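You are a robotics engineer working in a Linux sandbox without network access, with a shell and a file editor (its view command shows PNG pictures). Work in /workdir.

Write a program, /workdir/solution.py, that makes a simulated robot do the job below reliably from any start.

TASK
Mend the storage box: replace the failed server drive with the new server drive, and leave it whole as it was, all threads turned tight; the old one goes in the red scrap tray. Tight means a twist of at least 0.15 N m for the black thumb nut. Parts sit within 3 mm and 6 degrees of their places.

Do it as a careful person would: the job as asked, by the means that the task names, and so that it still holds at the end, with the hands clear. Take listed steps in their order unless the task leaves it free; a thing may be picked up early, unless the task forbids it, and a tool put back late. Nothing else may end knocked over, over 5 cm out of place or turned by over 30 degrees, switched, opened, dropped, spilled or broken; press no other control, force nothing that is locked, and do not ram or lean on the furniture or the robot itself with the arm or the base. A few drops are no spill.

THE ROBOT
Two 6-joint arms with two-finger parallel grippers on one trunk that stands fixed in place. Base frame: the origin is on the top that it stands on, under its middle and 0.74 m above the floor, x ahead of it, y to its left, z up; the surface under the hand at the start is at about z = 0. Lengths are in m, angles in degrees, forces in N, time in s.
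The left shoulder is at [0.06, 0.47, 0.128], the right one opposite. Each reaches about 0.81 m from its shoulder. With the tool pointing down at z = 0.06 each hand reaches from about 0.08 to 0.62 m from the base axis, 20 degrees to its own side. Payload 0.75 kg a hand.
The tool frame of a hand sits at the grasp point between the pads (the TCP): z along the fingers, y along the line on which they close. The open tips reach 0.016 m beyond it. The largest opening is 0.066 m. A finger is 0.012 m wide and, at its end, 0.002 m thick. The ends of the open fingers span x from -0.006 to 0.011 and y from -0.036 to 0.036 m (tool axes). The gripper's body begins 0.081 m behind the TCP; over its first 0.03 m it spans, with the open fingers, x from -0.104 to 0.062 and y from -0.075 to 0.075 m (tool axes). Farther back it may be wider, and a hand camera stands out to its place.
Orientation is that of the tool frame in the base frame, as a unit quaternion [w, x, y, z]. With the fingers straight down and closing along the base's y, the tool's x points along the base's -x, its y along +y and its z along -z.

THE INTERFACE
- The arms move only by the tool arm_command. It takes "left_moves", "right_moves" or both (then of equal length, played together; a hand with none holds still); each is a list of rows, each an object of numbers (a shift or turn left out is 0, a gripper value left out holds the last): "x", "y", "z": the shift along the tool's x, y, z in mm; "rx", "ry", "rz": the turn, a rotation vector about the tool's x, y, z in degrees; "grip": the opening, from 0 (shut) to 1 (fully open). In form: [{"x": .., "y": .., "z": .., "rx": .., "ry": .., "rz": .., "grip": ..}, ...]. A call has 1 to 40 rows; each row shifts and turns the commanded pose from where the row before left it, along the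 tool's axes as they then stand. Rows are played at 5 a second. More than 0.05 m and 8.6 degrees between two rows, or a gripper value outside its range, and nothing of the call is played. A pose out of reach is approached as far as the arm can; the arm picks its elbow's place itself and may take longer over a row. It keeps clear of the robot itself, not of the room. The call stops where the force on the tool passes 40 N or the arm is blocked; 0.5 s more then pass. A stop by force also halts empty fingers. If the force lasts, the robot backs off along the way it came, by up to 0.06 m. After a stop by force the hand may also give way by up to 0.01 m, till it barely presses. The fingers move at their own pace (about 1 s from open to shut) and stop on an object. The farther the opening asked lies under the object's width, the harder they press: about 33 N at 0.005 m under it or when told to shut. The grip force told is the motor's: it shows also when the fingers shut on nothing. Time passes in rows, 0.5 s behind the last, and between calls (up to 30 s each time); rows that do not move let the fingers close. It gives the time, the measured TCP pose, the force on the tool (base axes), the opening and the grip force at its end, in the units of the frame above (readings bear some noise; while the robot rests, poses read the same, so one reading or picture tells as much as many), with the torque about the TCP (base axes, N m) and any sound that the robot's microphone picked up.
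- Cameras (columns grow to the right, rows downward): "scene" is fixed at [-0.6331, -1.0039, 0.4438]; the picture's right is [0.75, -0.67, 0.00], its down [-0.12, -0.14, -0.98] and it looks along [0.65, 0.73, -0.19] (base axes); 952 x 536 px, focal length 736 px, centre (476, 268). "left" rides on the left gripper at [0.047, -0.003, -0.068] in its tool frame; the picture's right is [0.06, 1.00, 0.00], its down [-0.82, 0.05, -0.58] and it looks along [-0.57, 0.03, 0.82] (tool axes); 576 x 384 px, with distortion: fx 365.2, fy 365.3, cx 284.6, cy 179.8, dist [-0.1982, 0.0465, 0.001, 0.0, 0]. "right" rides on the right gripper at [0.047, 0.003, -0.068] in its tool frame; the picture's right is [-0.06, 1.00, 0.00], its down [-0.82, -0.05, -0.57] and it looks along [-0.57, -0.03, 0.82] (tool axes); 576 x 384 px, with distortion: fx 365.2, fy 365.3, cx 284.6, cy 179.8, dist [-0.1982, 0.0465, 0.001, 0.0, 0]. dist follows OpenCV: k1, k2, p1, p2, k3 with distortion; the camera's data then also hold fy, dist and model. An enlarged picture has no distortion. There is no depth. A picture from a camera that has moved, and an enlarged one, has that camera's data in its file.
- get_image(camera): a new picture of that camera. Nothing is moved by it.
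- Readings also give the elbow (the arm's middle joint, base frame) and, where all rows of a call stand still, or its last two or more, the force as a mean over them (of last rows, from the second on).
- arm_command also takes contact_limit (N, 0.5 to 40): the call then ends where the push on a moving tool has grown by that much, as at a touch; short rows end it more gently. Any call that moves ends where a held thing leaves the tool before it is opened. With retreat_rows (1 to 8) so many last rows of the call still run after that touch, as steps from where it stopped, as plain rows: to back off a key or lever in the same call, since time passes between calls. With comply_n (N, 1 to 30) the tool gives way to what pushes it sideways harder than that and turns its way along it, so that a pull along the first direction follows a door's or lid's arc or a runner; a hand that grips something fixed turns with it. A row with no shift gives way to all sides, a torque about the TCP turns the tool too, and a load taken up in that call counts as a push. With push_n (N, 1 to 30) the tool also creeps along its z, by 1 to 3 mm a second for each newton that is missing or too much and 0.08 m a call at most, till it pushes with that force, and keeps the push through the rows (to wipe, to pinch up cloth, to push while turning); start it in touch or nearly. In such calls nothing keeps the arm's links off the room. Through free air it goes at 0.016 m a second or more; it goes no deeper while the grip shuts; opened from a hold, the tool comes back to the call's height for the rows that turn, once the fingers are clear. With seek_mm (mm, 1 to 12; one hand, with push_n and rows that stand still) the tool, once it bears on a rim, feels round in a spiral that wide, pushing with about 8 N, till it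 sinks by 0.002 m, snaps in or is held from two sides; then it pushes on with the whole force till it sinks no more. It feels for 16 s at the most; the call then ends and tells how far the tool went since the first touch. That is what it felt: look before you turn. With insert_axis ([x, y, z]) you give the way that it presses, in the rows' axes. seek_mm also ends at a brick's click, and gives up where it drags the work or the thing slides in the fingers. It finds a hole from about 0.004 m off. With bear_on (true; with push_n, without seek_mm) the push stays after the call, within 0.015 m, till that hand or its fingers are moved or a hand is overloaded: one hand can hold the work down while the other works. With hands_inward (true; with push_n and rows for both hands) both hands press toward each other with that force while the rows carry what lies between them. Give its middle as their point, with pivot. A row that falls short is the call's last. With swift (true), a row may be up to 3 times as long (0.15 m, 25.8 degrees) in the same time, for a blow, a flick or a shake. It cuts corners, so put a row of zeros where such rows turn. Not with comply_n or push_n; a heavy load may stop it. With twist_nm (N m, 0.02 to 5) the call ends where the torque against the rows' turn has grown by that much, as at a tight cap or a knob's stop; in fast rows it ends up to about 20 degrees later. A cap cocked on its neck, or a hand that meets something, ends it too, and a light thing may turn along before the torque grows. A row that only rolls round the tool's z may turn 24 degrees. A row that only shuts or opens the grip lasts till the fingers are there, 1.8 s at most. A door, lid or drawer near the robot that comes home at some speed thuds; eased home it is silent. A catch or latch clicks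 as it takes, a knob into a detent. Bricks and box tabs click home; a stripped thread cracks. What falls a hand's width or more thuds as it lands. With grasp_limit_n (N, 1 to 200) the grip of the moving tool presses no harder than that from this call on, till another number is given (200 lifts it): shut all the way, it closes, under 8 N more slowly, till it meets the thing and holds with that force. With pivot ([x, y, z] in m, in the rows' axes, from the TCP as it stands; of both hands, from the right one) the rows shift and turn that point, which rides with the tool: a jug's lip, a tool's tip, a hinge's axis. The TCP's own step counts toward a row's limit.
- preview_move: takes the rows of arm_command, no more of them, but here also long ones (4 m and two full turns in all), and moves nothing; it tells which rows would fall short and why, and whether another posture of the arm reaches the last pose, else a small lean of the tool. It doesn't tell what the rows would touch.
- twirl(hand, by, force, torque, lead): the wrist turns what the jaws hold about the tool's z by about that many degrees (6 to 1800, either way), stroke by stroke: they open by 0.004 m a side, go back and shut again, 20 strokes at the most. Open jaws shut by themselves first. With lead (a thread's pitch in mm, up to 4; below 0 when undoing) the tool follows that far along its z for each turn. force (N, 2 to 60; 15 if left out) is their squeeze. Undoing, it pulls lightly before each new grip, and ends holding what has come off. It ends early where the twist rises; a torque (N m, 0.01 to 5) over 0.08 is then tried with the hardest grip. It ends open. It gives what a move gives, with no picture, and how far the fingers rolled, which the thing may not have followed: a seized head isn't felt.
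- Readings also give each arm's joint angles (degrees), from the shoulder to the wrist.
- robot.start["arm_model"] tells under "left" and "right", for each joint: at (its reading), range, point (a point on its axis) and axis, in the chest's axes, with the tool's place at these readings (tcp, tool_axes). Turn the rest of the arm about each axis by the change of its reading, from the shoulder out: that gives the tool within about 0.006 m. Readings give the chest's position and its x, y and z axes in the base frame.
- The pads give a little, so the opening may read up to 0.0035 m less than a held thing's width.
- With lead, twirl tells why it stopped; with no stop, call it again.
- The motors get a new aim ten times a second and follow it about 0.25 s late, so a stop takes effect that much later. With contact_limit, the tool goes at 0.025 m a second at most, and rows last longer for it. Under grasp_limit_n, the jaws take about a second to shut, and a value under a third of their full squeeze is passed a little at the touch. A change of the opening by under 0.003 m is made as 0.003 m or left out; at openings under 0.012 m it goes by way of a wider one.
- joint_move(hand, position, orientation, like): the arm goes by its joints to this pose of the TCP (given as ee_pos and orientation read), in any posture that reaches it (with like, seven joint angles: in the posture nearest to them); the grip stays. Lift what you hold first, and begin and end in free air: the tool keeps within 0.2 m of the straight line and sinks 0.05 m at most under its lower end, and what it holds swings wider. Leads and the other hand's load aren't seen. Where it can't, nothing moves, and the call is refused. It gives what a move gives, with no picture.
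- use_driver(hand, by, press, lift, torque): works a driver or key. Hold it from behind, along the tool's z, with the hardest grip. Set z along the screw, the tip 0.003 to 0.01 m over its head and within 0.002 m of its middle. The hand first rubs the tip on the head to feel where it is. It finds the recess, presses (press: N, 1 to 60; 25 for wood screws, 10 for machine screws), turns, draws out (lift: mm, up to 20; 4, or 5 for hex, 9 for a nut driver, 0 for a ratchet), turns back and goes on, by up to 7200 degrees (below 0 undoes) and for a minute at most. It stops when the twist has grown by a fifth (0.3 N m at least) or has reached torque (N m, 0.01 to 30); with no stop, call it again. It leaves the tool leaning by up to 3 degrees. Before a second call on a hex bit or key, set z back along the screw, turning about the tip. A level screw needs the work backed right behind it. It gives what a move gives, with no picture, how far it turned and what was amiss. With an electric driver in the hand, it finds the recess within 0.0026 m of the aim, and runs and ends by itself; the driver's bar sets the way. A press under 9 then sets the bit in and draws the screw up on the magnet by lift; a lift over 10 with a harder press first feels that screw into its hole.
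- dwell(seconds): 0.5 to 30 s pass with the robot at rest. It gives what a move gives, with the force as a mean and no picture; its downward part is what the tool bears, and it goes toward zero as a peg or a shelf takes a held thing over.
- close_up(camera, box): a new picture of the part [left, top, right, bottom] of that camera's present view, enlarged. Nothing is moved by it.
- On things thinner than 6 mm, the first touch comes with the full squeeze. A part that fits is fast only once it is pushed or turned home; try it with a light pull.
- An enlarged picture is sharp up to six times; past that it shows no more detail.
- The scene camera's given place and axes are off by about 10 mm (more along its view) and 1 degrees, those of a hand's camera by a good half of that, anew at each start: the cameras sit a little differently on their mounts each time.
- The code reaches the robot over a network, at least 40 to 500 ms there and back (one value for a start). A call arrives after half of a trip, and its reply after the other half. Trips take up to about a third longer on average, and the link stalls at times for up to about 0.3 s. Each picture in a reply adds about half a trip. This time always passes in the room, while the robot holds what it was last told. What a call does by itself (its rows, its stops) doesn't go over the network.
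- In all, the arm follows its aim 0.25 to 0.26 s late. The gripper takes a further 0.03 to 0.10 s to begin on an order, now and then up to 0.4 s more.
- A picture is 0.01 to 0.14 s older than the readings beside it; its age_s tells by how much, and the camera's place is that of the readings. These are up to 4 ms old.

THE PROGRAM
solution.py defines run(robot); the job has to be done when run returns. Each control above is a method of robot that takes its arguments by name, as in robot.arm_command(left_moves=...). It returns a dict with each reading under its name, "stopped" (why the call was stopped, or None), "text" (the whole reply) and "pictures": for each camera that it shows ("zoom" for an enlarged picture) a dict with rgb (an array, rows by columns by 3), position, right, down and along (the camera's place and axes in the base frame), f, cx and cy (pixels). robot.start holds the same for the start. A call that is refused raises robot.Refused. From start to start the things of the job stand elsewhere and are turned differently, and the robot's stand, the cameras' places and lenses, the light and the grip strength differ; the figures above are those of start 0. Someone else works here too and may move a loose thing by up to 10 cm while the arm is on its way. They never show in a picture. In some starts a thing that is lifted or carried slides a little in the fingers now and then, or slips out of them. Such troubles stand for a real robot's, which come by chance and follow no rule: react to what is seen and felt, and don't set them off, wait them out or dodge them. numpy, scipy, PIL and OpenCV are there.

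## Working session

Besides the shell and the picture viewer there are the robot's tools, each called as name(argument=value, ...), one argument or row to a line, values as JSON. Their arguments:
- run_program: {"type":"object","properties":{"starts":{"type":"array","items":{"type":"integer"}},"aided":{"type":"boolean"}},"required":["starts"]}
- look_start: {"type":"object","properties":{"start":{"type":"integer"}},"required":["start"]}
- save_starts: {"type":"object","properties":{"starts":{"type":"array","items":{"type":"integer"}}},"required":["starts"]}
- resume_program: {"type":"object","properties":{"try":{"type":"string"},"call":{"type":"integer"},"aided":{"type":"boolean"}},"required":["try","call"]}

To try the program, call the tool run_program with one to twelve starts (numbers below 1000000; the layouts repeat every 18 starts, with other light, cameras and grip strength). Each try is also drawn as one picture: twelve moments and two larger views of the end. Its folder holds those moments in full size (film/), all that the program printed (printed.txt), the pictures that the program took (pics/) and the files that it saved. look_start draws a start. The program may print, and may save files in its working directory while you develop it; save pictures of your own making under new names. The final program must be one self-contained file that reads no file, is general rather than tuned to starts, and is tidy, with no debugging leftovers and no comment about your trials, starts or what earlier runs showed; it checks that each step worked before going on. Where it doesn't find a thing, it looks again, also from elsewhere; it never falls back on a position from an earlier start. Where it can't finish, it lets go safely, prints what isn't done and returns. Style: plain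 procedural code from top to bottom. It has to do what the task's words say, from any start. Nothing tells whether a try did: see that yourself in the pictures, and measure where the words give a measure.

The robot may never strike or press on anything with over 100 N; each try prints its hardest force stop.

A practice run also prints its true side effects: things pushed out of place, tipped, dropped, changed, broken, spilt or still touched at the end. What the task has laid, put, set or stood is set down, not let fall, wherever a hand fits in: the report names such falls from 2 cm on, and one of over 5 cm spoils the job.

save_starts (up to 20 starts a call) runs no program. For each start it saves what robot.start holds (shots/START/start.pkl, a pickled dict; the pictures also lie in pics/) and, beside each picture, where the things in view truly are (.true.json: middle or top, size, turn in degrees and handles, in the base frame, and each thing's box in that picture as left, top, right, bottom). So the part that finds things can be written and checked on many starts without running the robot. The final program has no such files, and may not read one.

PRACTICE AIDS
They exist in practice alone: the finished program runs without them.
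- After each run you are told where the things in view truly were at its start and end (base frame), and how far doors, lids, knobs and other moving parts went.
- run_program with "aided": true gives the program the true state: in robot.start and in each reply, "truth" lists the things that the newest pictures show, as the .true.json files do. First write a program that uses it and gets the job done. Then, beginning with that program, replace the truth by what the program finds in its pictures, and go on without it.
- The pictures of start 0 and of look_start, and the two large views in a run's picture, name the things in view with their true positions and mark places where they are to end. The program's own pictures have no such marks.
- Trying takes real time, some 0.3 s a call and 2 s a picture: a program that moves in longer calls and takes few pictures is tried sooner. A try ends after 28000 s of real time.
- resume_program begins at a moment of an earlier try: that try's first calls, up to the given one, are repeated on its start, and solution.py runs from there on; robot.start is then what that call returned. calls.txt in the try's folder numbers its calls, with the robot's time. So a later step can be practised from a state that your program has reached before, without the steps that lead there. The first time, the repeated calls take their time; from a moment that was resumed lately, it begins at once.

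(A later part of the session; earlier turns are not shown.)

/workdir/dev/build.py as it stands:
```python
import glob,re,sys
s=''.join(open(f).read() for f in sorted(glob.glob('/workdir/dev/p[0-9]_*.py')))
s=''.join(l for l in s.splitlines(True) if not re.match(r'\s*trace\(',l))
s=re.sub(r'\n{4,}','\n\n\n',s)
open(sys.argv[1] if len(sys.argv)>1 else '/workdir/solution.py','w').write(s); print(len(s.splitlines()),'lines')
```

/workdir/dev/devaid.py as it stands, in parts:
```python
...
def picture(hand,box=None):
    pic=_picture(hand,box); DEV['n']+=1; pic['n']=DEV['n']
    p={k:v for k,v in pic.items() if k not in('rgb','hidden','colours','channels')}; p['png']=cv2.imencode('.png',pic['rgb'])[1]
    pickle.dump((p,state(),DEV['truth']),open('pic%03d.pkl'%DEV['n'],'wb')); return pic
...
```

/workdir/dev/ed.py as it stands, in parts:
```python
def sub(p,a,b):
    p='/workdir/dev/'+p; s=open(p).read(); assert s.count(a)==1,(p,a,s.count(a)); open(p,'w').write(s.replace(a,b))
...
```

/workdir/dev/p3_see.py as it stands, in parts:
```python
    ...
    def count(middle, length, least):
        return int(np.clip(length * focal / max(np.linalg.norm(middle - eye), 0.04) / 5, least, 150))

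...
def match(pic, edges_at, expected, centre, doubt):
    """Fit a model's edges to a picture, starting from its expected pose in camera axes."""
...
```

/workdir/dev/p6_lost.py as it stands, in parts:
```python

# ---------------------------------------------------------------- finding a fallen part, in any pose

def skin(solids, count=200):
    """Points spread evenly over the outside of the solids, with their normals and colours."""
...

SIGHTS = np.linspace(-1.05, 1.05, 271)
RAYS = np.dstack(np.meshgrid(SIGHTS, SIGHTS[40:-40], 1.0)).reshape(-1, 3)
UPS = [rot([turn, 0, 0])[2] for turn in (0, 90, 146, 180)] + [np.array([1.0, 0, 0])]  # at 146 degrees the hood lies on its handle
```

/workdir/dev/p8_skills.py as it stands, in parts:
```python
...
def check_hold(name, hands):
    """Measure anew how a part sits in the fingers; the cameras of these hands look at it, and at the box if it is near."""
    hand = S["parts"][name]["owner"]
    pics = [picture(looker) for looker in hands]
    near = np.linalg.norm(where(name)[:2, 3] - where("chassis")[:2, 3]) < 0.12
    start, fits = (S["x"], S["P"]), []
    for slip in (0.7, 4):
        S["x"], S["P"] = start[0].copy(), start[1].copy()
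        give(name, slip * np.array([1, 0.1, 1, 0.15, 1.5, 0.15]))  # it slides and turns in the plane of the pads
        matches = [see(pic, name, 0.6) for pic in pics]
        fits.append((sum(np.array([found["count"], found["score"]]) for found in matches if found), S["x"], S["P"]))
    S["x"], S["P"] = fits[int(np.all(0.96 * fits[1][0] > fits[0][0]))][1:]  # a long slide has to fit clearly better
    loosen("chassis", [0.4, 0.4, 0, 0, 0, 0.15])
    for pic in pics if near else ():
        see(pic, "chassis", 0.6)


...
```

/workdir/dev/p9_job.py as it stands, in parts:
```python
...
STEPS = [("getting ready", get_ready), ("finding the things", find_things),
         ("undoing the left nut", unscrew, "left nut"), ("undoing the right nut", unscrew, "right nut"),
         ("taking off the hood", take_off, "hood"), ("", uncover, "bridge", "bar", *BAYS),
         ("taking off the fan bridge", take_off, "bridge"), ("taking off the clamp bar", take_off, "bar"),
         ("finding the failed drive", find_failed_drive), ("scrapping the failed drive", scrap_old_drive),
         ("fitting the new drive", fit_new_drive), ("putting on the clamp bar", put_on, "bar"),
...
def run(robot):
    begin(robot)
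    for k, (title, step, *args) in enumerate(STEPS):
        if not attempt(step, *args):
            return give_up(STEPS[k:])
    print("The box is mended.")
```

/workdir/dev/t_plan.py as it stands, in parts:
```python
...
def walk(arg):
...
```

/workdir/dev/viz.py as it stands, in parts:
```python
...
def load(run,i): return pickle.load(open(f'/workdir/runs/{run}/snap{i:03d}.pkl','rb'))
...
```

```bash
cd /workdir/dev; sed -n 1,59p p2_model.py; cat p3_see.py
```

```text
# ---------------------------------------------------------------- models of the parts, in millimetres
# The box's frame: x along it, to the right for one who faces its front; y to its back; z up from the table.

TONE = {"dark": 0.1, "blue": 0.4, "red": 0.4, "orange": 0.45, "grey": 0.5, "table": 0.6, "light": 0.9, "hole": 0.0}
FINGER = np.array([[15.1, 26.3, -28], [8.6, -0.23, 15], [-2.7, 0.33, 16.4], [-16.7, 3.43, -33]]) / 1000
KNUCKLE = np.array([[-24, 5, -58], [-10, 60, -60], [22, 60, -50], [22, 45, -28]]) / 1000
FIT_FLOOR = np.array([0.15, 0.15, 0.15, 0.08, 0.08, 0.08])  # no match is trusted further than this
DEPTH_FLOOR = 0.005  # nor, along the line of sight, further than this share of the distance
ROD, ROD_TIP = 0.09, 0.155  # how far the rods stand from the middle, and the height at which a hole takes them


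def box(x0, x1, y0, y1, z0, z1, colour):
    return "box", np.array([min(x0, x1), min(y0, y1), z0, max(x0, x1), max(y0, y1), z1]) / 1000, colour


def lump(*sizes):
    """A box with rounded edges: it hides things, but its outline is too vague to measure by."""
    return ("lump",) + box(*sizes)[1:]


def cylinder(x, y, radius, z0, z1, colour):
    return "cylinder", np.array([x, y, radius, z0, z1]) / 1000, colour


def disc(x, y, radius, z, colour):
    return "disc", np.array([x, y, radius, z - 0.02, z + 0.02]) / 1000, colour


def shell(x, y, wall, height, floor, colour):
    return ([box(-x, x, (y - wall) * s, y * s, 0, height, colour) for s in BOTH]
            + [box((x - wall) * s, x * s, -y, y, 0, height, colour) for s in BOTH]
            + [box(1 - x, x - 1, 1 - y, y - 1, *floor, colour)])


def drive(stripe):
    return [box(-7.5, 7.5, -35, 35, 0, 100, "dark"), box(7.4, 7.55, -35, 35, 0, 99.9, "grey"),
            box(-6.1, 6.1, -31, 31, 99.9, 100.05, stripe)]


def gripper(opening):
    y, pieces = 500 * opening, ((-24, 24, 33, -81, -20), (-14, 14, 21, -20, 0), (-7, 11, 9, 0, 10), (-4, 9, 4, 10, 16))
    fingers = [box(x0, x1, s * y, s * (y + thick), z0, z1, "dark") for x0, x1, thick, z0, z1 in pieces for s in BOTH]
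    rail, wrist = box(-42, 42, -75, 75, -115, -78, "dark"), box(-45, 45, -45, 45, -230, -115, "dark")
    return fingers + [rail, wrist, box(-108, -30, -30, 30, -165, -90, "dark"), box(25, 66, -22, 22, -100, -60, "dark")]


def shifted(solids, T):
    """The solids of a part that sits squarely at T."""
    moved = []
    for kind, g, colour in solids:
        if len(g) == 6:
            corners = apply(frame(T[:3, 3], np.round(T[:3, :3])), g.reshape(2, 3))
            moved.append((kind, np.r_[corners.min(0), corners.max(0)], colour))
        else:
            moved.append((kind, np.r_[apply(T, [g[0], g[1], 0])[:2], g[2], g[3:] + T[2, 3]], colour))
    return moved



# ---------------------------------------------------------------- matching models to pictures

def project(pic, points):
    x, y = points[..., 0] / points[..., 2], points[..., 1] / points[..., 2]
    if pic.get("dist") is not None:
        k1, k2, p1, p2 = pic["dist"][:4]
        r2 = x * x + y * y
        g = 1 + k1 * r2 + k2 * r2 * r2
        x, y = x * g + 2 * p1 * x * y + p2 * (r2 + 2 * x * x), y * g + p1 * (r2 + 2 * y * y) + 2 * p2 * x * y
    return np.stack([pic["f"] * x + pic["cx"], pic.get("fy", pic["f"]) * y + pic["cy"]], -1)


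def in_view(pic, points, border=3):
    """The pixels of points given in camera axes, and which of them the picture shows."""
    ahead = (points[..., 2] > 0.02) & (np.hypot(points[..., 0], points[..., 1]) < 1.3 * points[..., 2])
    u = project(pic, np.where(ahead[..., None], points, [0, 0, 1.0]))
    size = np.array(pic["rgb"].shape[1::-1])
    seen = ahead & (u > border).all(-1) & (u < size - 1 - border).all(-1)
    u = np.clip(u, 0, size - 1)
    if "hidden" in pic:
        seen &= pic["hidden"][u[..., 1].astype(int), u[..., 0].astype(int)] == 0
    return u, seen


def cast(solids, eye, rays):
    """Where rays from eye first meet the solids, with the number of the solid and the face that they meet."""
    reach, which, face = np.full(len(rays), np.inf), np.full(len(rays), -1), np.full(len(rays), -1)
    rays = np.where(np.abs(rays) < 1e-9, 1e-9, rays)
    for k, (_, g, _) in enumerate(solids):
        if len(g) == 6:
            a, b = (g[:3] - eye) / rays, (g[3:] - eye) / rays
            near = np.minimum(a, b)
            enter, leave, side = near.max(1), np.maximum(a, b).min(1), near.argmax(1)
        else:
            e = eye[:2] - g[:2]
            square, along = rays[:, 0]**2 + rays[:, 1]**2, rays[:, :2] @ e
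            root = along * along - square * (e @ e - g[2]**2)
            half = np.sqrt(np.maximum(root, 0))
            a, b = (g[3] - eye[2]) / rays[:, 2], (g[4] - eye[2]) / rays[:, 2]
            cap, wall = np.minimum(a, b), (-along - half) / square
            enter, side = np.maximum(cap, wall), np.where(cap > wall, 2, 3)
            leave = np.where(root > 0, np.minimum(np.maximum(a, b), (half - along) / square), -np.inf)
        hit = (enter < leave) & (enter > 0) & (enter < reach)
        reach[hit], which[hit], face[hit] = enter[hit], k, side[hit]
    return reach, which, face


def tones(solids):
    return np.array([TONE[colour] for _, _, colour in solids] + [TONE["table"]])


def outline(solids, eye, focal):
    """Points about five pixels apart along all edges of the solids, and their directions."""
    points, ways = [], []

    def count(middle, length, least):
        return int(np.clip(length * focal / max(np.linalg.norm(middle - eye), 0.04) / 5, least, 150))

    def add_line(p, q):
        n = count((p + q) / 2, np.linalg.norm(q - p), 1)
        points.append(p + np.outer((np.arange(n) + 0.5) / n, q - p))
        ways.append(np.tile(unit(q - p), (n, 1)))

    for kind, g, _ in solids:
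        if kind == "box":
            for a, i, j in itertools.product(range(3), (0, 3), (0, 3)):
                p = g[:3].copy()
                p[a - 1], p[a - 2] = g[(a - 1) % 3 + i], g[(a - 2) % 3 + j]
                add_line(p, p + np.eye(3)[a] * (g[a + 3] - g[a]))
        for z in {"cylinder": g[3:], "disc": g[4:]}.get(kind, ()):
            t = np.linspace(0, 2 * np.pi, count(np.r_[g[:2], z], 8 * g[2], 10), endpoint=False)
            points.append(np.c_[g[0] + g[2] * np.cos(t), g[1] + g[2] * np.sin(t), 0 * t + z])
            ways.append(np.c_[-np.sin(t), np.cos(t), 0 * t])
        if kind == "cylinder":
            e = eye[:2] - g[:2]
            for s in (1, -1):
                t = np.arctan2(e[1], e[0]) + s * np.arccos(min(1, g[2] / np.linalg.norm(e)))
                flank = g[:2] + g[2] * np.array([np.cos(t), np.sin(t)])
                add_line(np.r_[flank, g[3]], np.r_[flank, g[4]])
    return np.vstack(points), np.vstack(ways)


def pixels(pic, T, points, ways):
    """The pixels of edge points, and the directions across the edges."""
    u = project(pic, apply(T, points))
    t = unit(project(pic, apply(T, points + 1e-4 * ways)) - u)
    return u, np.c_[-t[:, 1], t[:, 0]]


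def visible_edges(pic, solids, T, others):
    """The edge points that should show, with the sense of their contrast and their weight."""
    eye = inv(T)[:3, 3]
    points, ways = outline(solids, eye, pic["f"])
    seen = in_view(pic, apply(T, points))[1]
    points, ways = points[seen], ways[seen]
    Q = apply(T, points)
    across = np.c_[pixels(pic, T, points, ways)[1], 0 * Q[:, 0]] * Q[:, 2:] * 1.2 / pic["f"]
    rays = np.vstack([Q, Q - across, Q + across])
    reach, which, face = cast(solids, eye, rays @ T[:3, :3])
    tone = tones(solids)[which]
    for more, pose in others:
        reach2, which, face2 = cast(more, inv(pose)[:3, 3], rays @ pose[:3, :3])
        hit = reach2 < reach
        reach[hit], tone[hit], face[hit] = reach2[hit], tones(more)[which[hit]], face2[hit] + 10
    depth = (np.minimum(reach, 99).reshape(3, -1) - 1) * np.linalg.norm(Q, axis=1)
    contrast, face = np.diff(tone.reshape(3, -1)[1:], axis=0)[0], face.reshape(3, -1)
    keep = (depth[0] > -0.0003) & ((contrast != 0) | (face[1] != face[2]) | (np.abs(depth[1] - depth[2]) > 0.004))
    weight = np.where(contrast != 0, 1, 0.3) * np.linalg.norm(np.cross(ways, unit(points - eye)), axis=1)
    return points[keep], ways[keep], (np.sign(contrast) * (np.abs(contrast) > 0.33))[keep], weight[keep]


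def edge_strength(pic, u, normals, sense, reach):
    """The strength of an edge at each half pixel along the normals."""
    if "channels" not in pic:
        r, g, b = cv2.split(cv2.GaussianBlur(pic["rgb"].astype(np.float32), (0, 0), 0.7))
        pic["channels"] = np.dstack([0.299 * r + 0.587 * g + 0.114 * b, g - (r + b) / 2, 0.7 * (r - b)])
    steps = np.arange(-reach - 1, reach + 1.01, 0.5)
    profile = 0
    for along in (-1.5, 0, 1.5):
        start = u + along * np.c_[normals[:, 1], -normals[:, 0]]
        xy = (start[:, None] + steps[None, :, None] * normals[:, None]).astype(np.float32)
        profile = profile + cv2.remap(pic["channels"], xy, None, cv2.INTER_CUBIC, borderMode=cv2.BORDER_REPLICATE) / 3
    slope = profile[:, 2:] - profile[:, :-2]
    return steps[1:-1], np.linalg.norm(slope, axis=2) * (slope[..., 0] * sense[:, None] >= 0)


def edge_candidates(pic, u, normals, sense, reach):
    """The places and the worth of the four strongest edges along each normal."""
    steps, strength = edge_strength(pic, u, normals, sense, reach)
    a, b, c = strength[:, :-2], strength[:, 1:-1], strength[:, 2:]
    peak = np.where((b > a) & (b >= c) & (b > 2.5), b, 0)
    place = steps[1:-1] + 0.25 * (a - c) / np.minimum(a - 2 * b + c, -1e-6)
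    best = np.argsort(-peak, axis=1)[:, :4]
    peak, place = np.take_along_axis(peak, best, 1), np.take_along_axis(place, best, 1)
    return np.where(peak > 0, place, 0), peak**2 / (peak**2 + 64)


def edge_jacobian(pic, T, points, normals, centre):
    u = project(pic, apply(T, points))
    moved = [project(pic, apply(T @ nudge(e, centre), points)) for e in np.eye(6) * 1e-3]
    return u, ((np.array(moved) - u) * normals).sum(2).T * 1e3


def coarse_match(pic, edges, T, centre, doubt):
    """Of many poses that the doubt allows, the one whose edges best meet those of the picture."""
    points, ways, sense, weight = edges
    u, normals = pixels(pic, T, points, ways)
    J = edge_jacobian(pic, T, points, normals, centre)[1] @ np.linalg.cholesky(doubt)
    _, spread, axes = np.linalg.svd(J / np.sqrt(len(J)), full_matrices=False)
    reach = int(min(4 * np.linalg.norm(spread) + 4, 90))
    steps, strength = edge_strength(pic, u, normals, sense, reach)
    strength = (strength**2 / (strength**2 + 150)).astype(np.float32)
    rng, rows = np.random.default_rng(0), np.arange(len(u))
    best, scatter = np.zeros((1, 6)), np.full(6, 1.3)
    for blur in np.geomspace(max(spread[0] / 4, 1.5), 1.2, 4):
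        smooth = cv2.GaussianBlur(strength, (int(blur * 6) * 2 + 1, 1), blur * 2) * weight[:, None]
        tries = np.vstack([best, best[rng.integers(len(best), size=2500)] + rng.normal(size=(2500, 6)) * scatter @ axes])
        column = np.clip(np.round((tries @ J.T - steps[0]) * 2).astype(int), 0, len(steps) - 1)
        worth = smooth[rows, column].sum(1) * (1 - 0.004 * (tries**2).sum(1))
        best, scatter = tries[np.argsort(-worth)[:25]], np.minimum(0.8, 1.2 * blur / (spread + 1e-6))
    return T @ nudge(np.linalg.cholesky(doubt) @ best[0], centre)


def match(pic, edges_at, expected, centre, doubt):
    """Fit a model's edges to a picture, starting from its expected pose in camera axes."""
    T, prior = expected, np.linalg.inv(doubt)
    edges = edges_at(T)
    if len(edges[0]) < 12:
        return None
    T = coarse_match(pic, edges, T, centre, doubt)
    for reach, width in ((8, 2.5), (4, 1.3), (3, 0.7)):
        points, ways, sense, weight = edges_at(T)
        if len(points) < 12:
            return None
        start, normals = pixels(pic, T, points, ways)
        places, worth = edge_candidates(pic, start, normals, sense, reach)
        for _ in range(5):
            u, J = edge_jacobian(pic, T, points, normals, centre)
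            miss = places - ((u - start) * normals).sum(1)[:, None]
            chance = worth * np.exp(-0.5 * (miss / width)**2)
            share = chance / (chance.sum(1, keepdims=True) + 0.15) * weight[:, None] / (6 * width**2)
            info, pull = (J.T * share.sum(1)) @ J, J.T @ (share * miss).sum(1)
            step = np.linalg.solve(info + prior, pull - prior @ offset(expected, T, centre))
            last, T = T, T @ nudge(step, centre)
    good = chance.max(1) > 0.15
    telling = weight[:, None] * J[:, :2]**2  # how much each point tells of the place along the model's x and y
    spare = 2 * telling.max(0) + 1e-9
    return {"pose": last, "info": info, "pull": pull, "score": good @ weight / weight.sum(), "count": good @ weight,
            "pixels": u, "good": good,
            "each way": ((good @ telling + spare) / (telling.sum(0) + spare)).min()}


def finger_edges(pic, T, width):
    points, ways, sense = [], [], []
    for s in (1, -1):
        corners = FINGER * [1, s, 1] + [0, s * width / 2, 0]
        for p, q, shares in zip(corners, corners[1:], ((0.3, 0.95, 30), (0.2, 0.8, 8), (0.05, 0.95, 40))):
            points.append(p + np.outer(np.linspace(*shares), q - p))
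            ways.append(np.tile(unit(q - p), (shares[2], 1)))
            sense.append(np.full(shares[2], s))
    points, ways, sense = np.vstack(points), np.vstack(ways), np.concatenate(sense)
    seen = in_view({k: v for k, v in pic.items() if k != "hidden"}, apply(T, points))[1]
    return points[seen], ways[seen], sense[seen], np.ones(seen.sum())


def finger_mask(pic, T, width):
    mask = np.zeros(pic["rgb"].shape[:2], np.uint8)
    corners = np.vstack([FINGER, KNUCKLE, FINGER[:1]])
    rim = np.vstack([np.linspace(p, q, 12) for p, q in zip(corners, corners[1:])])
    for s in (1, -1):
        Q = apply(T, rim * [1, s, 1] + [0, s * width / 2, 0])
        Q[:, 2] = np.maximum(Q[:, 2], np.hypot(Q[:, 0], Q[:, 1]) / 1.5)
        cv2.fillPoly(mask, [np.round(project(pic, Q)).astype(np.int32)], 1)
    grow = 2 * int(pic["f"] / 73) + 1
    return cv2.dilate(mask, np.ones((grow, grow), np.uint8))
```

```bash
cd /workdir/dev; sed -n 1,76p p6_find.py; sed -n 93,160p p6_find.py; python3 build.py /tmp/b.py; python3 - <<'E'
import ast,re,collections
s=open('/tmp/b.py').read(); t=ast.parse(s)
names=collections.Counter(n.id for n in ast.walk(t) if isinstance(n,ast.Name) and isinstance(n.ctx,ast.Load))
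for n in t.body:
    if isinstance(n,ast.FunctionDef):
        if not names[n.name]: print('unused fn',n.name)
        loads={m.id for m in ast.walk(n) if isinstance(m,ast.Name) and isinstance(m.ctx,ast.Load)}
        for m in ast.walk(n):
            if isinstance(m,ast.Name) and isinstance(m.ctx,ast.Store) and m.id not in loads and m.id!='_': print('unused var',n.name,m.id)
            if isinstance(m,ast.arg) and m.arg not in loads: print('unused arg',n.name,m.arg)
    if isinstance(n,ast.Assign):
        for m in ast.walk(n):
            if isinstance(m,ast.Name) and isinstance(m.ctx,ast.Store) and not names[m.id] and m.id.isupper(): print('unused const',m.id)
L=[len(l) for l in s.splitlines()]; print({k:sum(x>k for x in L) for k in(100,110,120,125,130,135)},max(L),len(s))
E
```

```text
# ---------------------------------------------------------------- finding things by their colours

def colours(pic):
    """Which pixels have which colour; the black fingers give the measure for cast and brightness."""
    if "colours" not in pic:
        smooth = cv2.GaussianBlur(pic["rgb"].astype(np.float32), (0, 0), 1.2)
        r, g, b = cv2.split(np.log((smooth + 6) / (S[pic["hand"]]["black"] + 6)))
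        green, warm, bright = g - (r + b) / 2, r - b, np.exp((r + g + b) / 3)
        table = (green > 0.075) & (green < 0.35) & (np.abs(warm + 0.07) < 0.2) & (bright > 1.3)
        plain = (np.abs(warm) < 0.25) & ~table
        pic["colours"] = {"table": table, "dark": plain & (bright < 2.2), "light": plain & (bright > 1.9),
                          "red": (r - g > 0.4) & (g - b < 0.25), "orange": (r - g > 0.2) & (g - b > 0.25),
                          "blue": warm < -0.35, "grey": plain,
                          "bare": table & (green > 0.65 * np.percentile(np.r_[green[table], 0.15], 70))}
    return pic["colours"]


def count_colour(pics, points, colour):
    """For each point, how many pictures show it and how many of them show the colour there."""
    views, votes = np.zeros(points.shape[:-1], np.float32), np.zeros(points.shape[:-1], np.float32)
    for pic in pics:
        u, seen = in_view(pic, apply(pic["eye"], points))
        views += seen
        votes += seen & colours(pic)[colour][u[..., 1].round().astype(int), u[..., 0].round().astype(int)]
    return views, votes


def level(z, cell):
    x, y = np.meshgrid(np.arange(AREA[0, 0], AREA[1, 0], cell), np.arange(AREA[0, 1], AREA[1, 1], cell))
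    return np.dstack([x, y, np.full(x.shape, z)])


def patches(solids):
    """The coloured patches that solids show from above: colour, height, and points with weights for and against."""
    corners = np.vstack([bounds(solid) for solid in solids])
    x, y = np.meshgrid(*[np.arange(a - 0.016, b + 0.016, 0.002) for a, b in zip(corners.min(0)[:2], corners.max(0)[:2])])
    which = cast(solids, np.array([0, 0, 1000.0]), np.c_[x.ravel(), y.ravel(), np.full(x.size, -1000.0)])[1].reshape(x.shape)
    looks = [(solid[2], round(bounds(solid)[1, 2], 3)) for solid in solids]
    found = []
    for colour, z in sorted(set(looks)):
        own = np.array([look == (colour, z) for look in looks] + [False])[which]
        strange = np.array([look[0] != colour for look in looks] + [True])[which]
        inside, outside = [a & (cv2.dilate(b.astype(np.uint8), np.ones((15, 15))) > 0) for a, b in ((own, strange), (strange, own))]
        if outside.any() and cv2.erode(own.astype(np.uint8), np.ones((2, 2))).sum() > 60:
            use = inside | outside
            found.append((colour, z, np.c_[x[use], y[use]], (inside / inside.sum() - outside / outside.sum())[use]))
    return found


def search(solids, pics, foot, cell=0.004):
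    """The likeliest upright poses of the solids, standing at the height foot, each with its worth from 0 to 1."""
    layers = []
    for colour, z, points, weights in patches(solids):
        views, votes = count_colour(pics, level(foot + z, cell), colour)
        layers.append((votes / (views + min(2, len(pics) / 8)), points, weights))
    yaws, ground, worth = np.arange(-180, 0, 4), level(foot, cell), []
    for yaw in yaws:
        product = 1
        for shares, points, weights in layers:
            cells = np.round(points @ rot([0, 0, yaw])[:2, :2].T / cell).astype(int)
            half = np.abs(cells).max()
            kernel = np.zeros((2 * half + 1, 2 * half + 1), np.float32)
            np.add.at(kernel, (cells[:, 1] + half, cells[:, 0] + half), weights)
            product = product * np.maximum(cv2.filter2D(shares, -1, kernel), 0.02)
        worth.append(product**(1 / len(layers)))
    worth, best = np.array(worth), []
    for _ in range(5):
        k, i, j = np.unravel_index(worth.argmax(), worth.shape)
        best.append((worth[k, i, j], flat(*ground[i, j, :2], yaws[k], foot)))
        alike = np.abs((yaws - yaws[k] + 90) % 180 - 90) < 30
        worth[alike[:, None, None] & (np.linalg.norm(ground - ground[i, j], axis=2) < 0.05)] = 0
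    return best



def identify(name, pics, feet):
    """Enter a loose part at the pose, out of those that its colours suggest, at which its edges match best."""
    if name not in S["parts"]:
        put(name, flat(9, 9, -90), FIXED)
    start = best = (40, S["x"], S["P"], S["parts"][name])
    last = where(name)
    taken = [where(n)[:3, 3] for n in S["parts"] if n != name and n.split()[0:2].count("drive") + (n in NUTS)]
    poses = sorted((found for foot in feet for found in search(assembly(name), pics, foot)), key=lambda found: -found[0])
    for worth, pose in poses[:5]:
        if worth < max(0.05, 0.5 * poses[0][0]) or any(np.linalg.norm(pose[:3, 3] - place) < 0.015 for place in taken):
            continue
        S["x"], S["P"] = start[1].copy(), start[2].copy()
        put(name, pose @ flat(0, 0, 180 * (pose[:3, 0] @ last[:3, 0] < 0)), [6, 6, 0.5, 0.2, 0.2, 4])
        matched = review(sorted(pics, key=lambda pic: -shown(pic, name)), name)
        if matched > best[0]:
            best = (matched, S["x"], S["P"], S["parts"][name])
    S["x"], S["P"], S["parts"][name] = best[1:]
    review(pics)
    return best is not start


def label_votes(name, side, pics):
    """How many more pictures show print on one of a drive's broad faces than show it plain and dark; far ones count less."""
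    face, votes = [[0.008 * side, y, z] for y in np.linspace(-0.026, 0.026, 14) for z in np.linspace(0.06, 0.092, 9)], 0
    for pic in pics:
        (u, seen), eye = in_view(pic, apply(pic["eye"] @ where(name), face)), inv(pic["eye"] @ where(name))[:3, 3]
        if side * unit(eye)[0] > 0.25 and seen.mean() > 0.6:
            shades = np.log((pic["rgb"][tuple(u[seen, ::-1].round().astype(int).T)] + 6.0) / (S[pic["hand"]]["black"] + 6))
            contrast = np.ptp(np.percentile(shades, [25, 75], axis=0), axis=0).max()
            vote = 1 if contrast > 0.4 else -1 if contrast < 0.25 and np.median(shades) < 0.5 else 0
            votes += vote * (1 if np.linalg.norm(eye) < 0.38 else 0.4)
    return votes


def survey_heights(pics, known):
    """The height up to which the room over each cell may be taken: a line of sight to the table proves room free."""
    heights = np.full(level(0, CELL).shape[:2], HIGHEST, np.float32)
    for z in np.linspace(HIGHEST - 0.02, 0, 14):
        (views, sure), (_, likely) = (count_colour(pics, level(z, CELL), colour) for colour in ("bare", "table"))
        heights[(sure >= np.clip(views / 3, 1, 2)) | (likely >= np.maximum(0.6 * views, 3))] = z
    heights[heights > 0.17] = HIGHEST  # the top of something tall and thin comes out too low
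    heights = np.pad(cv2.medianBlur(heights, 3)[1:-1, 1:-1], 1, constant_values=HIGHEST)
    rows = np.flatnonzero((heights == 0).sum(1) > 20)
    heights[:rows[0] + 5] = heights[rows[-1] - 4:] = 0.001  # beside the table there is air, but nothing to stand on
    for hand in SIDE:  # an arm hides the table round its own foot
        out = np.linalg.norm(level(0, CELL)[..., :2] - shoulder(hand)[:2], axis=2)
        heights = np.minimum(heights, np.select([out < 0.07, out < 0.16], [0.17, 0.02], HIGHEST)).astype(np.float32)
    for name, rim in known.items():
        covered = stamp(np.zeros_like(heights), MODEL[name], where(name))
        heights[widened(covered, rim) > 0] = 0
    return heights


def stamp(heights, solids, T):
    """Raise a map of heights to the solids."""
    for solid in solids:
        corners = apply(T, list(itertools.product(*bounds(solid).T)))
        cover = np.zeros_like(heights)
        hull = cv2.convexHull(np.round((corners[:, :2] - AREA[0]) / CELL).astype(np.int32))
        heights = np.maximum(heights, cv2.fillConvexPoly(cover, hull, float(corners[:, 2].max())))
    return heights


def widened(heights, rim):
    size = 2 * round(rim / CELL) + 1
    return cv2.dilate(heights, cv2.getStructuringElement(cv2.MORPH_ELLIPSE, (size, size)))
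2335 lines
unused var check_hold hand
unused fn run
unused var run title
{100: 274, 110: 167, 120: 71, 125: 31, 130: 8, 135: 2} 138 112688
```

```bash
cd /workdir/dev; python3 - <<'E'
import pickle,numpy as np
s=pickle.load(open('/workdir/shots/2/start.pkl','rb'))
for k,p in s['pictures'].items(): a=p['rgb']; print(k,a.mean(),a.std(),a.max(),np.percentile(a,[50,90,99,99.9]))
E
python3 - <<'E'
from ed import sub
sub('p8_skills.py','''    hand = S["parts"][name]["owner"]
    pics = [picture(looker) for looker in hands]''','''    pics = [picture(looker) for looker in hands]''')
sub('p9_job.py','for k, (title, step, *args) in enumerate(STEPS):','for k, (_, step, *args) in enumerate(STEPS):')
sub('p3_see.py','''            "pixels": u, "good": good,\n''','''            "pixels": u, "good": good,  # dev\n''')
sub('p6_find.py','''if n != name and n.split()[0:2].count("drive") + (n in NUTS)]''','''if n != name and ("drive" in n or n in NUTS)]''')
s=open('p6_lost.py').read(); i=s.index('\n\nSIGHTS = '); consts=s[i:].strip('\n'); s=s[:i]
s=s.replace('in any pose\n\n','in any pose\n\n'+consts+'\n\n\n',1); open('p6_lost.py','w').write(s)
sub('build.py',"if not re.match(r'\\s*trace\\(',l))","if not re.match(r'\\s*trace\\(',l) and not l.endswith('# dev\\n'))")
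E
head -12 p6_lost.py; tail -4 p6_lost.py; grep -n "" p[0-9]_*.py | awk -F: '{l=$0; sub(/^[^:]*:[^:]*:/,"",l); if (length(l)>120 && l !~ /^ *trace\(/) c++} END {print c}'
```

```text
scene 21.23510924892345 1.7174711810250591 29 [21. 23. 25. 26.]
right 23.08109085648148 2.053610551328818 180 [23. 25. 26. 27.]
left 20.56248492959105 1.0688476657822086 25 [21. 22. 23. 23.]


# ---------------------------------------------------------------- finding a fallen part, in any pose

SIGHTS = np.linspace(-1.05, 1.05, 271)
RAYS = np.dstack(np.meshgrid(SIGHTS, SIGHTS[40:-40], 1.0)).reshape(-1, 3)
UPS = [rot([turn, 0, 0])[2] for turn in (0, 90, 146, 180)] + [np.array([1.0, 0, 0])]  # at 146 degrees the hood lies on its handle


def skin(solids, count=200):
    """Points spread evenly over the outside of the solids, with their normals and colours."""
    corners = lattice(solids, 1)
    """The share and the number of a part's edge points that a picture shows where they should be."""
    solids, others = MODEL[name] + NUT_HOLES * (name in NUTS), surroundings(pic["hand"], pic["eye"], name)
    found = match(pic, lambda T: visible_edges(pic, solids, T, others), pic["eye"] @ where(name), centre_of(name), np.eye(6) / 2)
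    return (found["score"], found["count"]) if found else (0.3, 0)
71
```

```bash
cd /workdir/dev; python3 - <<'E'
import pickle,numpy as np,cv2
s=pickle.load(open('/workdir/shots/2/start.pkl','rb')); ims=[]
for k in ('left','right','scene'):
    a=cv2.GaussianBlur(s['pictures'][k]['rgb'].astype(np.float32),(0,0),2); a=np.clip((a-np.median(a,(0,1)))*60+100,0,255).astype(np.uint8); ims.append(cv2.resize(a,(480,320)))
cv2.imwrite('/workdir/pics/a.png',np.hstack(ims)[:,:,::-1])
E
```

```text
(no output)
```

View /workdir/pics/a.png

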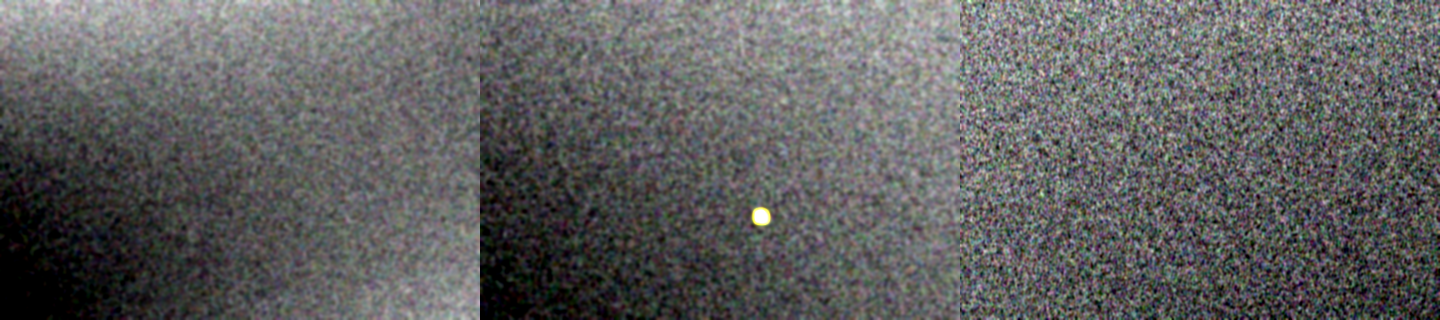

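```bash
cd /workdir/dev; mkdir -p ../snaps/before_wrap; cp p[0-9]_*.py ../snaps/before_wrap/; cat > wrap.py <<'E'
# wraps lines over LIMIT at the best place inside brackets; reports those it can't
import ast,glob,io,re,tokenize
LIMIT=120
def wrap_file(f):
    src=open(f).read(); tree=ast.dump(ast.parse(src)); left=[]
    for _ in range(200):
        lines=src.split('\n'); toks=list(tokenize.generate_tokens(io.StringIO(src).readline))
        todo=[k for k,l in enumerate(lines) if len(l)>LIMIT and not re.match(r'\s*trace\(',l) and l not in left]
        if not todo: break
        k=todo[0]; l=lines[k]; stack=[]; cands=[]; comment=None; first_depth=None
        for i,t in enumerate(toks):
            if t.start[0]==k+1:
                if first_depth is None: first_depth=len(stack)
                if t.type==tokenize.COMMENT: comment=t
                elif stack and t.start[1]>len(l)-len(l.lstrip()):
                    prev=toks[i-1]; rank=None
                    if t.string in('for','if') and t.type==tokenize.NAME: rank=0
                    elif prev.string==',' : rank=1
                    elif t.string in('and','or','else'): rank=1
                    elif t.string in('+','&','|') and l[t.start[1]-1]==' ' and l[t.end[1]]==' ': rank=2
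                    if rank is not None: cands.append((len(stack),rank,t.start[1],stack[-1]))
            if t.type==tokenize.OP and t.string in '([{': stack.append(t.end[1])
            elif t.type==tokenize.OP and t.string in ')]}': stack.pop()
        ind=len(l)-len(l.lstrip())
        if comment and len(l[:comment.start[1]].rstrip())<=LIMIT and first_depth==0:
            text=comment.string[2:]; lines[k:k+1]=[' '*ind+'# '+text[0].upper()+text[1:]+'.',l[:comment.start[1]].rstrip()]
        else:
            ok=[c for c in cands if c[2]-1<=LIMIT and c[3]+len(l)-c[2]<=LIMIT and c[2]-c[3]>12]
            if not ok: left.append(l); continue
            d,r,col,al=min(ok,key=lambda c:(c[0],c[1],-c[2]))
            lines[k:k+1]=[l[:col].rstrip(),' '*al+l[col:]]
        src='\n'.join(lines)
    assert ast.dump(ast.parse(src))==tree
    open(f,'w').write(src)
    for l in left: print(f[:2],l)
for f in sorted(glob.glob('p[0-9]_*.py')): wrap_file(f)
E
python3 wrap.py; diff -r ../snaps/before_wrap . | grep "^>" | cut -c1-125 | head -130
```

```text
p6     """How many more pictures show print on one of a drive's broad faces than show it plain and dark; far ones count less."""
p6     """For each line of sight: how far the known things are, and for each colour whether it speaks for a part (1) or against (-1).
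p6     What else stands on the table is told by an earlier picture from the same place, else by the map with a rim round it.
p6     """A function that tells, for many centres and turns of a part, how well its colours explain what is new in the views."""
p6     """The poses of a part near one of the spots that suit the views best: on each of its sides, and at any slant (last)."""
p6         places = spots[(len(spots) * rng.random(1500)**2).astype(int)] - turns.apply(rng.choice(points, 1500) * rng.random((1500, 1)))
p6     return same and A[:3, 2] @ B[:3, 2] > 0.98 and np.linalg.norm(apply(A, centre_of(name)) - apply(B, centre_of(name))) < 0.008
p7     """The ways to pinch a fallen part: tool poses in its frame, each with the part's width there and the open gripper's points."""
p7     """How a part in this hold is best let go on the table, and its worth: most if it gets upright, else less the lower its top.
p7     """The hands that reach these tool poses at a fallen part, each with how easily, up to 15; none if the points don't fit."""
p7     """The hand, hold and width with which a fallen part is taken best, so as to set it down nearer to upright; or None."""
p7     """The places on the table that a hand reaches, the roomiest first, and a map of how much bare table is round each."""
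p7             for goal in (goals or [pose]) if start > 1 and (hand, name, S["parts"][name]["owner"]) not in S["barred"] else ():
p7     """Where a hand's shut fingertips best hold the box down, on a sound drive or an end wall, while the other hand pulls."""
p8     """Bring the other hand to where it sees both the box and the part held over it, looking along an axis of the box."""
p8     """Measure anew how a part sits in the fingers; the cameras of these hands look at it, and at the box if it is near."""
p8     """Take a part and lift it clear of where it was; one that fell may be caught on the box, and is lifted the more gently."""
p8     """Lower a part that leans on one end, in an arc about that end; it turns between the pads as the tool comes upright."""
p8     """Find a fallen part and move it, by stages if need be, till it stands upright on the bare table or lies in its place."""
>     return np.vstack([lattice([(kind, g)], 1)
>                       if len(g) == 6 else [np.r_[p, z] for p in g[:2] + g[2] * ring for z in g[3:]]
>     "chassis": [box(-109.8, 109.8, -51.7, 51.7, 0, 67.5, "dark")]
>          + [cylinder(90 * s, 0, 2.5, 67.5, 156.5, "grey") for s in BOTH],
>     "bridge": [box(50.6 * s, 100 * s, -26, 26, 0, 3, "light") for s in BOTH]
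>          + [box(-50.6, 50.6, -24.8, 24.8, 3, 17.5, "dark")]
>               + [disc(26 * s, 0, 5.3, 17.6, "light") for s in BOTH]
>          + [cylinder(90 * s, 0, 7.9, 3, 18, "light") for s in BOTH],
> # How each part is taken: the grasp point's height over its foot, the tool's turns and leans, how far aside of the middle..
> 
> 
> 
> 
> 
> 
> 
> 
> 
> 
> 
> 
> 
> 
> 
> 
> 
> 
> 
> 
> 
> 
> 
> 
> 
> 
> 
> 
> 
> 
> 
> 
> 
> 
> 
> 
> 
> 
> 
> 
> 
> 
> 
> 
> 
> 
> 
> 
> 
> 
> 
> 
> 
> 
> 
> 
> 
> 
> 
> 
> 
> 
> 
> 
> 
> 
> 
> 
> 
> 
> 
> 
> 
> 
> 
> 
> 
> 
> 
> 
> 
> 
> 
> 
> 
> 
> 
> 
> 
> 
> 
> 
> 
> 
> 
> 
> 
> 
> 
> 
> 
> 
> 
> 
> 
> 
> 
> 
> 
> 
> 
> 
> 
> 
> 
> 
> 
> 
> 
> 
> 
```

```bash
cd /workdir/dev; cp ../snaps/before_wrap/p[0-9]_*.py .; rm wrap.py; grep -n "" p[0-9]_*.py | awk -F: '{l=$0; sub(/^[^:]*:[^:]*:/,"",l); if (length(l)>120 && l !~ /^ *trace\(/) print substr($1,1,5) ":" $2 ":" l}'
```

```text
p2_mo:74:    return np.vstack([lattice([(kind, g)], 1) if len(g) == 6 else [np.r_[p, z] for p in g[:2] + g[2] * ring for z in g[3:]]
p2_mo:90:    "chassis": [box(-109.8, 109.8, -51.7, 51.7, 0, 67.5, "dark")] + [cylinder(90 * s, 0, 2.5, 67.5, 156.5, "grey") for s in BOTH],
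p2_mo:93:    "bridge": [box(50.6 * s, 100 * s, -26, 26, 0, 3, "light") for s in BOTH] + [box(-50.6, 50.6, -24.8, 24.8, 3, 17.5, "dark")]
p2_mo:95:              + [disc(26 * s, 0, 5.3, 17.6, "light") for s in BOTH] + [cylinder(90 * s, 0, 7.9, 3, 18, "light") for s in BOTH],
p2_mo:112:# How each part is taken: the grasp point's height over its foot, the tool's turns and leans, how far aside of the middle
p2_mo:115:    "hood": dict(height=0.103, turns=(0, 180), leans=(0, 10, 20, 30, -10), aside=0, opening=0.045, width=0.0147, lift=0.10),
p2_mo:116:    "bridge": dict(height=0.0195, turns=(0, 180), leans=(0, 10, -10), aside=0.026, opening=0.066, width=0.05, lift=0.04),
p2_mo:118:    **{name: dict(height=0.096, turns=(90, -90), leans=(0, 10, 20, 30, -10), aside=0, opening=0.024, width=0.0145, lift=0.11)
p2_mo:123:# For a fallen part: where it may be pinched (a point, the turn from its y to the line between the pads, the width there),
p2_mo:127:    "hood": [([0, 0, 106.5], [turn, 0, 0], 14) for turn in (0, 25, -25, 60, -60)] + [([0, 50.5 * s, 14], ACROSS, 2) for s in BOTH],
p2_mo:128:    "bridge": [([x, 0, 9.5], ACROSS, 50) for x in (0, 35, -35)] + [([26 * s, 16 * t, 9], THROUGH, 17) for s in BOTH for t in BOTH],
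p2_mo:131:    **{name: [([0, y, z], [0, 0, 90], 14.5) for y in (0, 21, -21) for z in (14, 50, 86)] for name in ("old drive", "new drive")},
p2_mo:132:    **{name: [([0, 0, z], [0, 0, turn], 22) for z in (6.5, 9) for turn in range(0, 180, 30)] + [([0, 0, 7.5], THROUGH, 14)]
p2_mo:138:MARGINS = ((0.05, 10), (0.035, 6), (0.02, 2))  # the bare rim and the ease asked of a spot on the table, from ample to scant
p3_se:158:        tries = np.vstack([best, best[rng.integers(len(best), size=2500)] + rng.normal(size=(2500, 6)) * scatter @ axes])
p5_mo:27:        note_joints(hand, q + np.linalg.solve(J.T @ J + 2 * np.eye(6), J.T @ gap(read_pose(reply, hand), forward(hand, q))))
p5_mo:34:    S.update(robot=robot, x=np.zeros(0), P=np.zeros((0, 0)), block={}, parts={}, heard="", seat=dict(SEAT), running={}, barred=[])
p5_mo:84:    return S[hand]["width"] > 0.0005 and abs(S[hand]["width"] - width_of(name)) < (0.007 if name in S["fallen"] else 0.004)
p5_mo:156:    steps = [np.linalg.norm(gap(forward(hand, a), forward(hand, b)).reshape(2, 3), axis=1) for a, b in zip(fine, fine[1:])]
p5_mo:159:    path = np.array([np.interp(np.r_[0.3, np.arange(1, n), n - 0.3, n] / n * rows[-1], rows, joint) for joint in fine.T]).T
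p6_fi:38:    x, y = np.meshgrid(*[np.arange(a - 0.016, b + 0.016, 0.002) for a, b in zip(corners.min(0)[:2], corners.max(0)[:2])])
p6_fi:39:    which = cast(solids, np.array([0, 0, 1000.0]), np.c_[x.ravel(), y.ravel(), np.full(x.size, -1000.0)])[1].reshape(x.shape)
p6_fi:45:        inside, outside = [a & (cv2.dilate(b.astype(np.uint8), np.ones((15, 15))) > 0) for a, b in ((own, strange), (strange, own))]
p6_fi:101:    poses = sorted((found for foot in feet for found in search(assembly(name), pics, foot)), key=lambda found: -found[0])
p6_fi:116:    """How many more pictures show print on one of a drive's broad faces than show it plain and dark; far ones count less."""
p6_fi:121:            shades = np.log((pic["rgb"][tuple(u[seen, ::-1].round().astype(int).T)] + 6.0) / (S[pic["hand"]]["black"] + 6))
p6_lo:7:UPS = [rot([turn, 0, 0])[2] for turn in (0, 90, 146, 180)] + [np.array([1.0, 0, 0])]  # at 146 degrees the hood lies on its handle
p6_lo:28:    """For each line of sight: how far the known things are, and for each colour whether it speaks for a part (1) or against (-1).
p6_lo:30:    What else stands on the table is told by an earlier picture from the same place, else by the map with a rim round it.
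p6_lo:37:        return {colour: mask[tuple(u[:, ::-1].round().astype(int).T)] & seen for colour, mask in colours(pic).items()}, seen
p6_lo:47:        depth[hit], known[hit] = reach[hit], np.where(face == 2, np.array([solid[2] for solid in solids])[which], "grey")[hit]
p6_lo:59:        maps.append(stands_out + np.where(shows[colour], 1.0 - near(np.isin(known, alike)), -1.0 * (definite & ~shaded)))
p6_lo:61:        maps = [m * np.where(m > 0, 1.3 - 1.5 * cv2.blur(np.maximum(m, 0).reshape(-1, len(SIGHTS)), (21, 21)).ravel(), 0.7) for m in maps]
p6_lo:68:    cells = ((points[..., :2] / np.maximum(points[..., 2:], 0.01) - SIGHTS[[0, 40]]) / (SIGHTS[1] - SIGHTS[0]) + 0.5).astype(int)
p6_lo:81:    """A function that tells, for many centres and turns of a part, how well its colours explain what is new in the views."""
p6_lo:100:    """The poses of a part near one of the spots that suit the views best: on each of its sides, and at any slant (last)."""
p6_lo:111:        places = spots[(len(spots) * rng.random(1500)**2).astype(int)] - turns.apply(rng.choice(points, 1500) * rng.random((1500, 1)))
p6_lo:135:    return same and A[:3, 2] @ B[:3, 2] > 0.98 and np.linalg.norm(apply(A, centre_of(name)) - apply(B, centre_of(name))) < 0.008
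p6_lo:164:        worth = trust * (counts.sum() * shares.mean()**0.1 if name in NUTS else shares.mean())  # a nut's collar adds faint edges
p6_lo:176:    found = match(pic, lambda T: visible_edges(pic, solids, T, others), pic["eye"] @ where(name), centre_of(name), np.eye(6) / 2)
p7_pl:43:    return np.vstack([GRIPPER_POINTS] + [apply(inv(where(hand)) @ where(n), lattice(MODEL[n], 0.025)) for n in riders(hand)])
p7_pl:64:        if cost < best[0] and all(margin(hand, T) > 1 and room(hand, inverse(hand, T), heights, load).min() > 0.02 for T in poses):
p7_pl:153:    return [(downward([shift, 0, grip["height"] - PAD], turn, lean) @ frame([0, 0, -PAD]), abs(lean) / 4 + 100 * abs(shift))
p7_pl:165:    """The ways to pinch a fallen part: tool poses in its frame, each with the part's width there and the open gripper's points."""
p7_pl:170:            hold = frame(np.array(point) / 1000, rot(turn) @ rot([0, lean, 0])) @ flat(0, 0, back, -PAD) @ frame([-0.002, 0, 0])
p7_pl:188:    """How a part in this hold is best let go on the table, and its worth: most if it gets upright, else less the lower its top.
p7_pl:211:    reach = min(margin(hand, T), margin(hand, raised(T, GRIP[name]["lift"] if in_box else lift)), margin(hand, backed(name, T, 0.04)), 15)
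p7_pl:212:    return reach if reach < 0 else min(reach, 1000 * room(hand, inverse(hand, T), maps[int(in_box)], OPEN_POINTS[name]).min())
p7_pl:221:    """The hands that reach these tool poses at a fallen part, each with how easily, up to 15; none if the points don't fit."""
p7_pl:223:    if headroom(poses[0], S["heights"], points) < -0.001 or any(apart(placed, MODEL[n], where(n)) < 0.002 for n in others):
p7_pl:227:        reach = min(min(margin(hand, T), 1000 * room(hand, inverse(hand, T), heights, points[:0]).min(), 15) for T in poses)
p7_pl:228:        if reach > 1 and np.linalg.norm((wrist - shoulder(hand))[:2]) > 0.2:  # nearer in, the gripper meets the arm's foot
p7_pl:234:    """The hand, hold and width with which a fallen part is taken best, so as to set it down nearer to upright; or None."""
p7_pl:238:        for hand, reach in reaching(name, (T, backed(name, T, 0.04), raised(T, 0.04)), points) if headroom(T) > -0.01 else ():
p7_pl:250:    top, space = np.r_[corners.mean(0)[:2], corners[:, 2].max()], distances(terrain(0, [name]) > corners[:, 2].min() + 0.004)
p7_pl:268:    """The places on the table that a hand reaches, the roomiest first, and a map of how much bare table is round each."""
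p7_pl:311:    counts = [len(list(itertools.islice(spots_for(hand, name, holds(name)[0][0], (), *margins), 50))) for margins in MARGINS]
p7_pl:325:            for goal in (goals or [pose]) if start > 1 and (hand, name, S["parts"][name]["owner"]) not in S["barred"] else ():
p7_pl:347:    """Where a hand's shut fingertips best hold the box down, on a sound drive or an end wall, while the other hand pulls."""
p7_pl:361:            if reach > 2 and all(room(hand, inverse(hand, pose), heights, shut).min() > 0 for pose, heights in zip(way, maps)):
p7_pl:362:                own = [apply(pose, shut) for pose in way] + [apply(arm_frames(hand, inverse(hand, T))[1], FOREARM_POINTS)]
p8_sk:119:            matches = pics and (choose_pose(name, close, poses) or name in NUTS and choose_pose(name, close, resting_poses(name)))
p8_sk:127:        views, changes = ([played_down(view, place, 0.04 * bool(attempt)) for view in group] for group in (views, changes))
p8_sk:128:        for pose, _ in likely_poses(name, changes + views * (attempt % 2 == 0), spots[away < (2 if attempt else 0.25)])[:1]:
p8_sk:134:    """Bring the other hand to where it sees both the box and the part held over it, looking along an axis of the box."""
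p8_sk:148:    """Measure anew how a part sits in the fingers; the cameras of these hands look at it, and at the box if it is near."""
p8_sk:266:    """Take a part and lift it clear of where it was; one that fell may be caught on the box, and is lifted the more gently."""
p8_sk:279:        stopped = line(hand, raised(where(hand), max(top - where(hand)[2, 3], 0.01)), 5, free=False, contact_limit=limit)
p8_sk:316:    """Lower a part that leans on one end, in an arc about that end; it turns between the pads as the tool comes upright."""
p8_sk:377:    """Find a fallen part and move it, by stages if need be, till it stands upright on the bare table or lies in its place."""
p8_sk:630:            for x, y in ((0, 0), (-0.02, -0.035), (-0.02, 0.035), (0.02, -0.035), (0.02, 0.035)) for yaw in range(0, 360, 45)]
```

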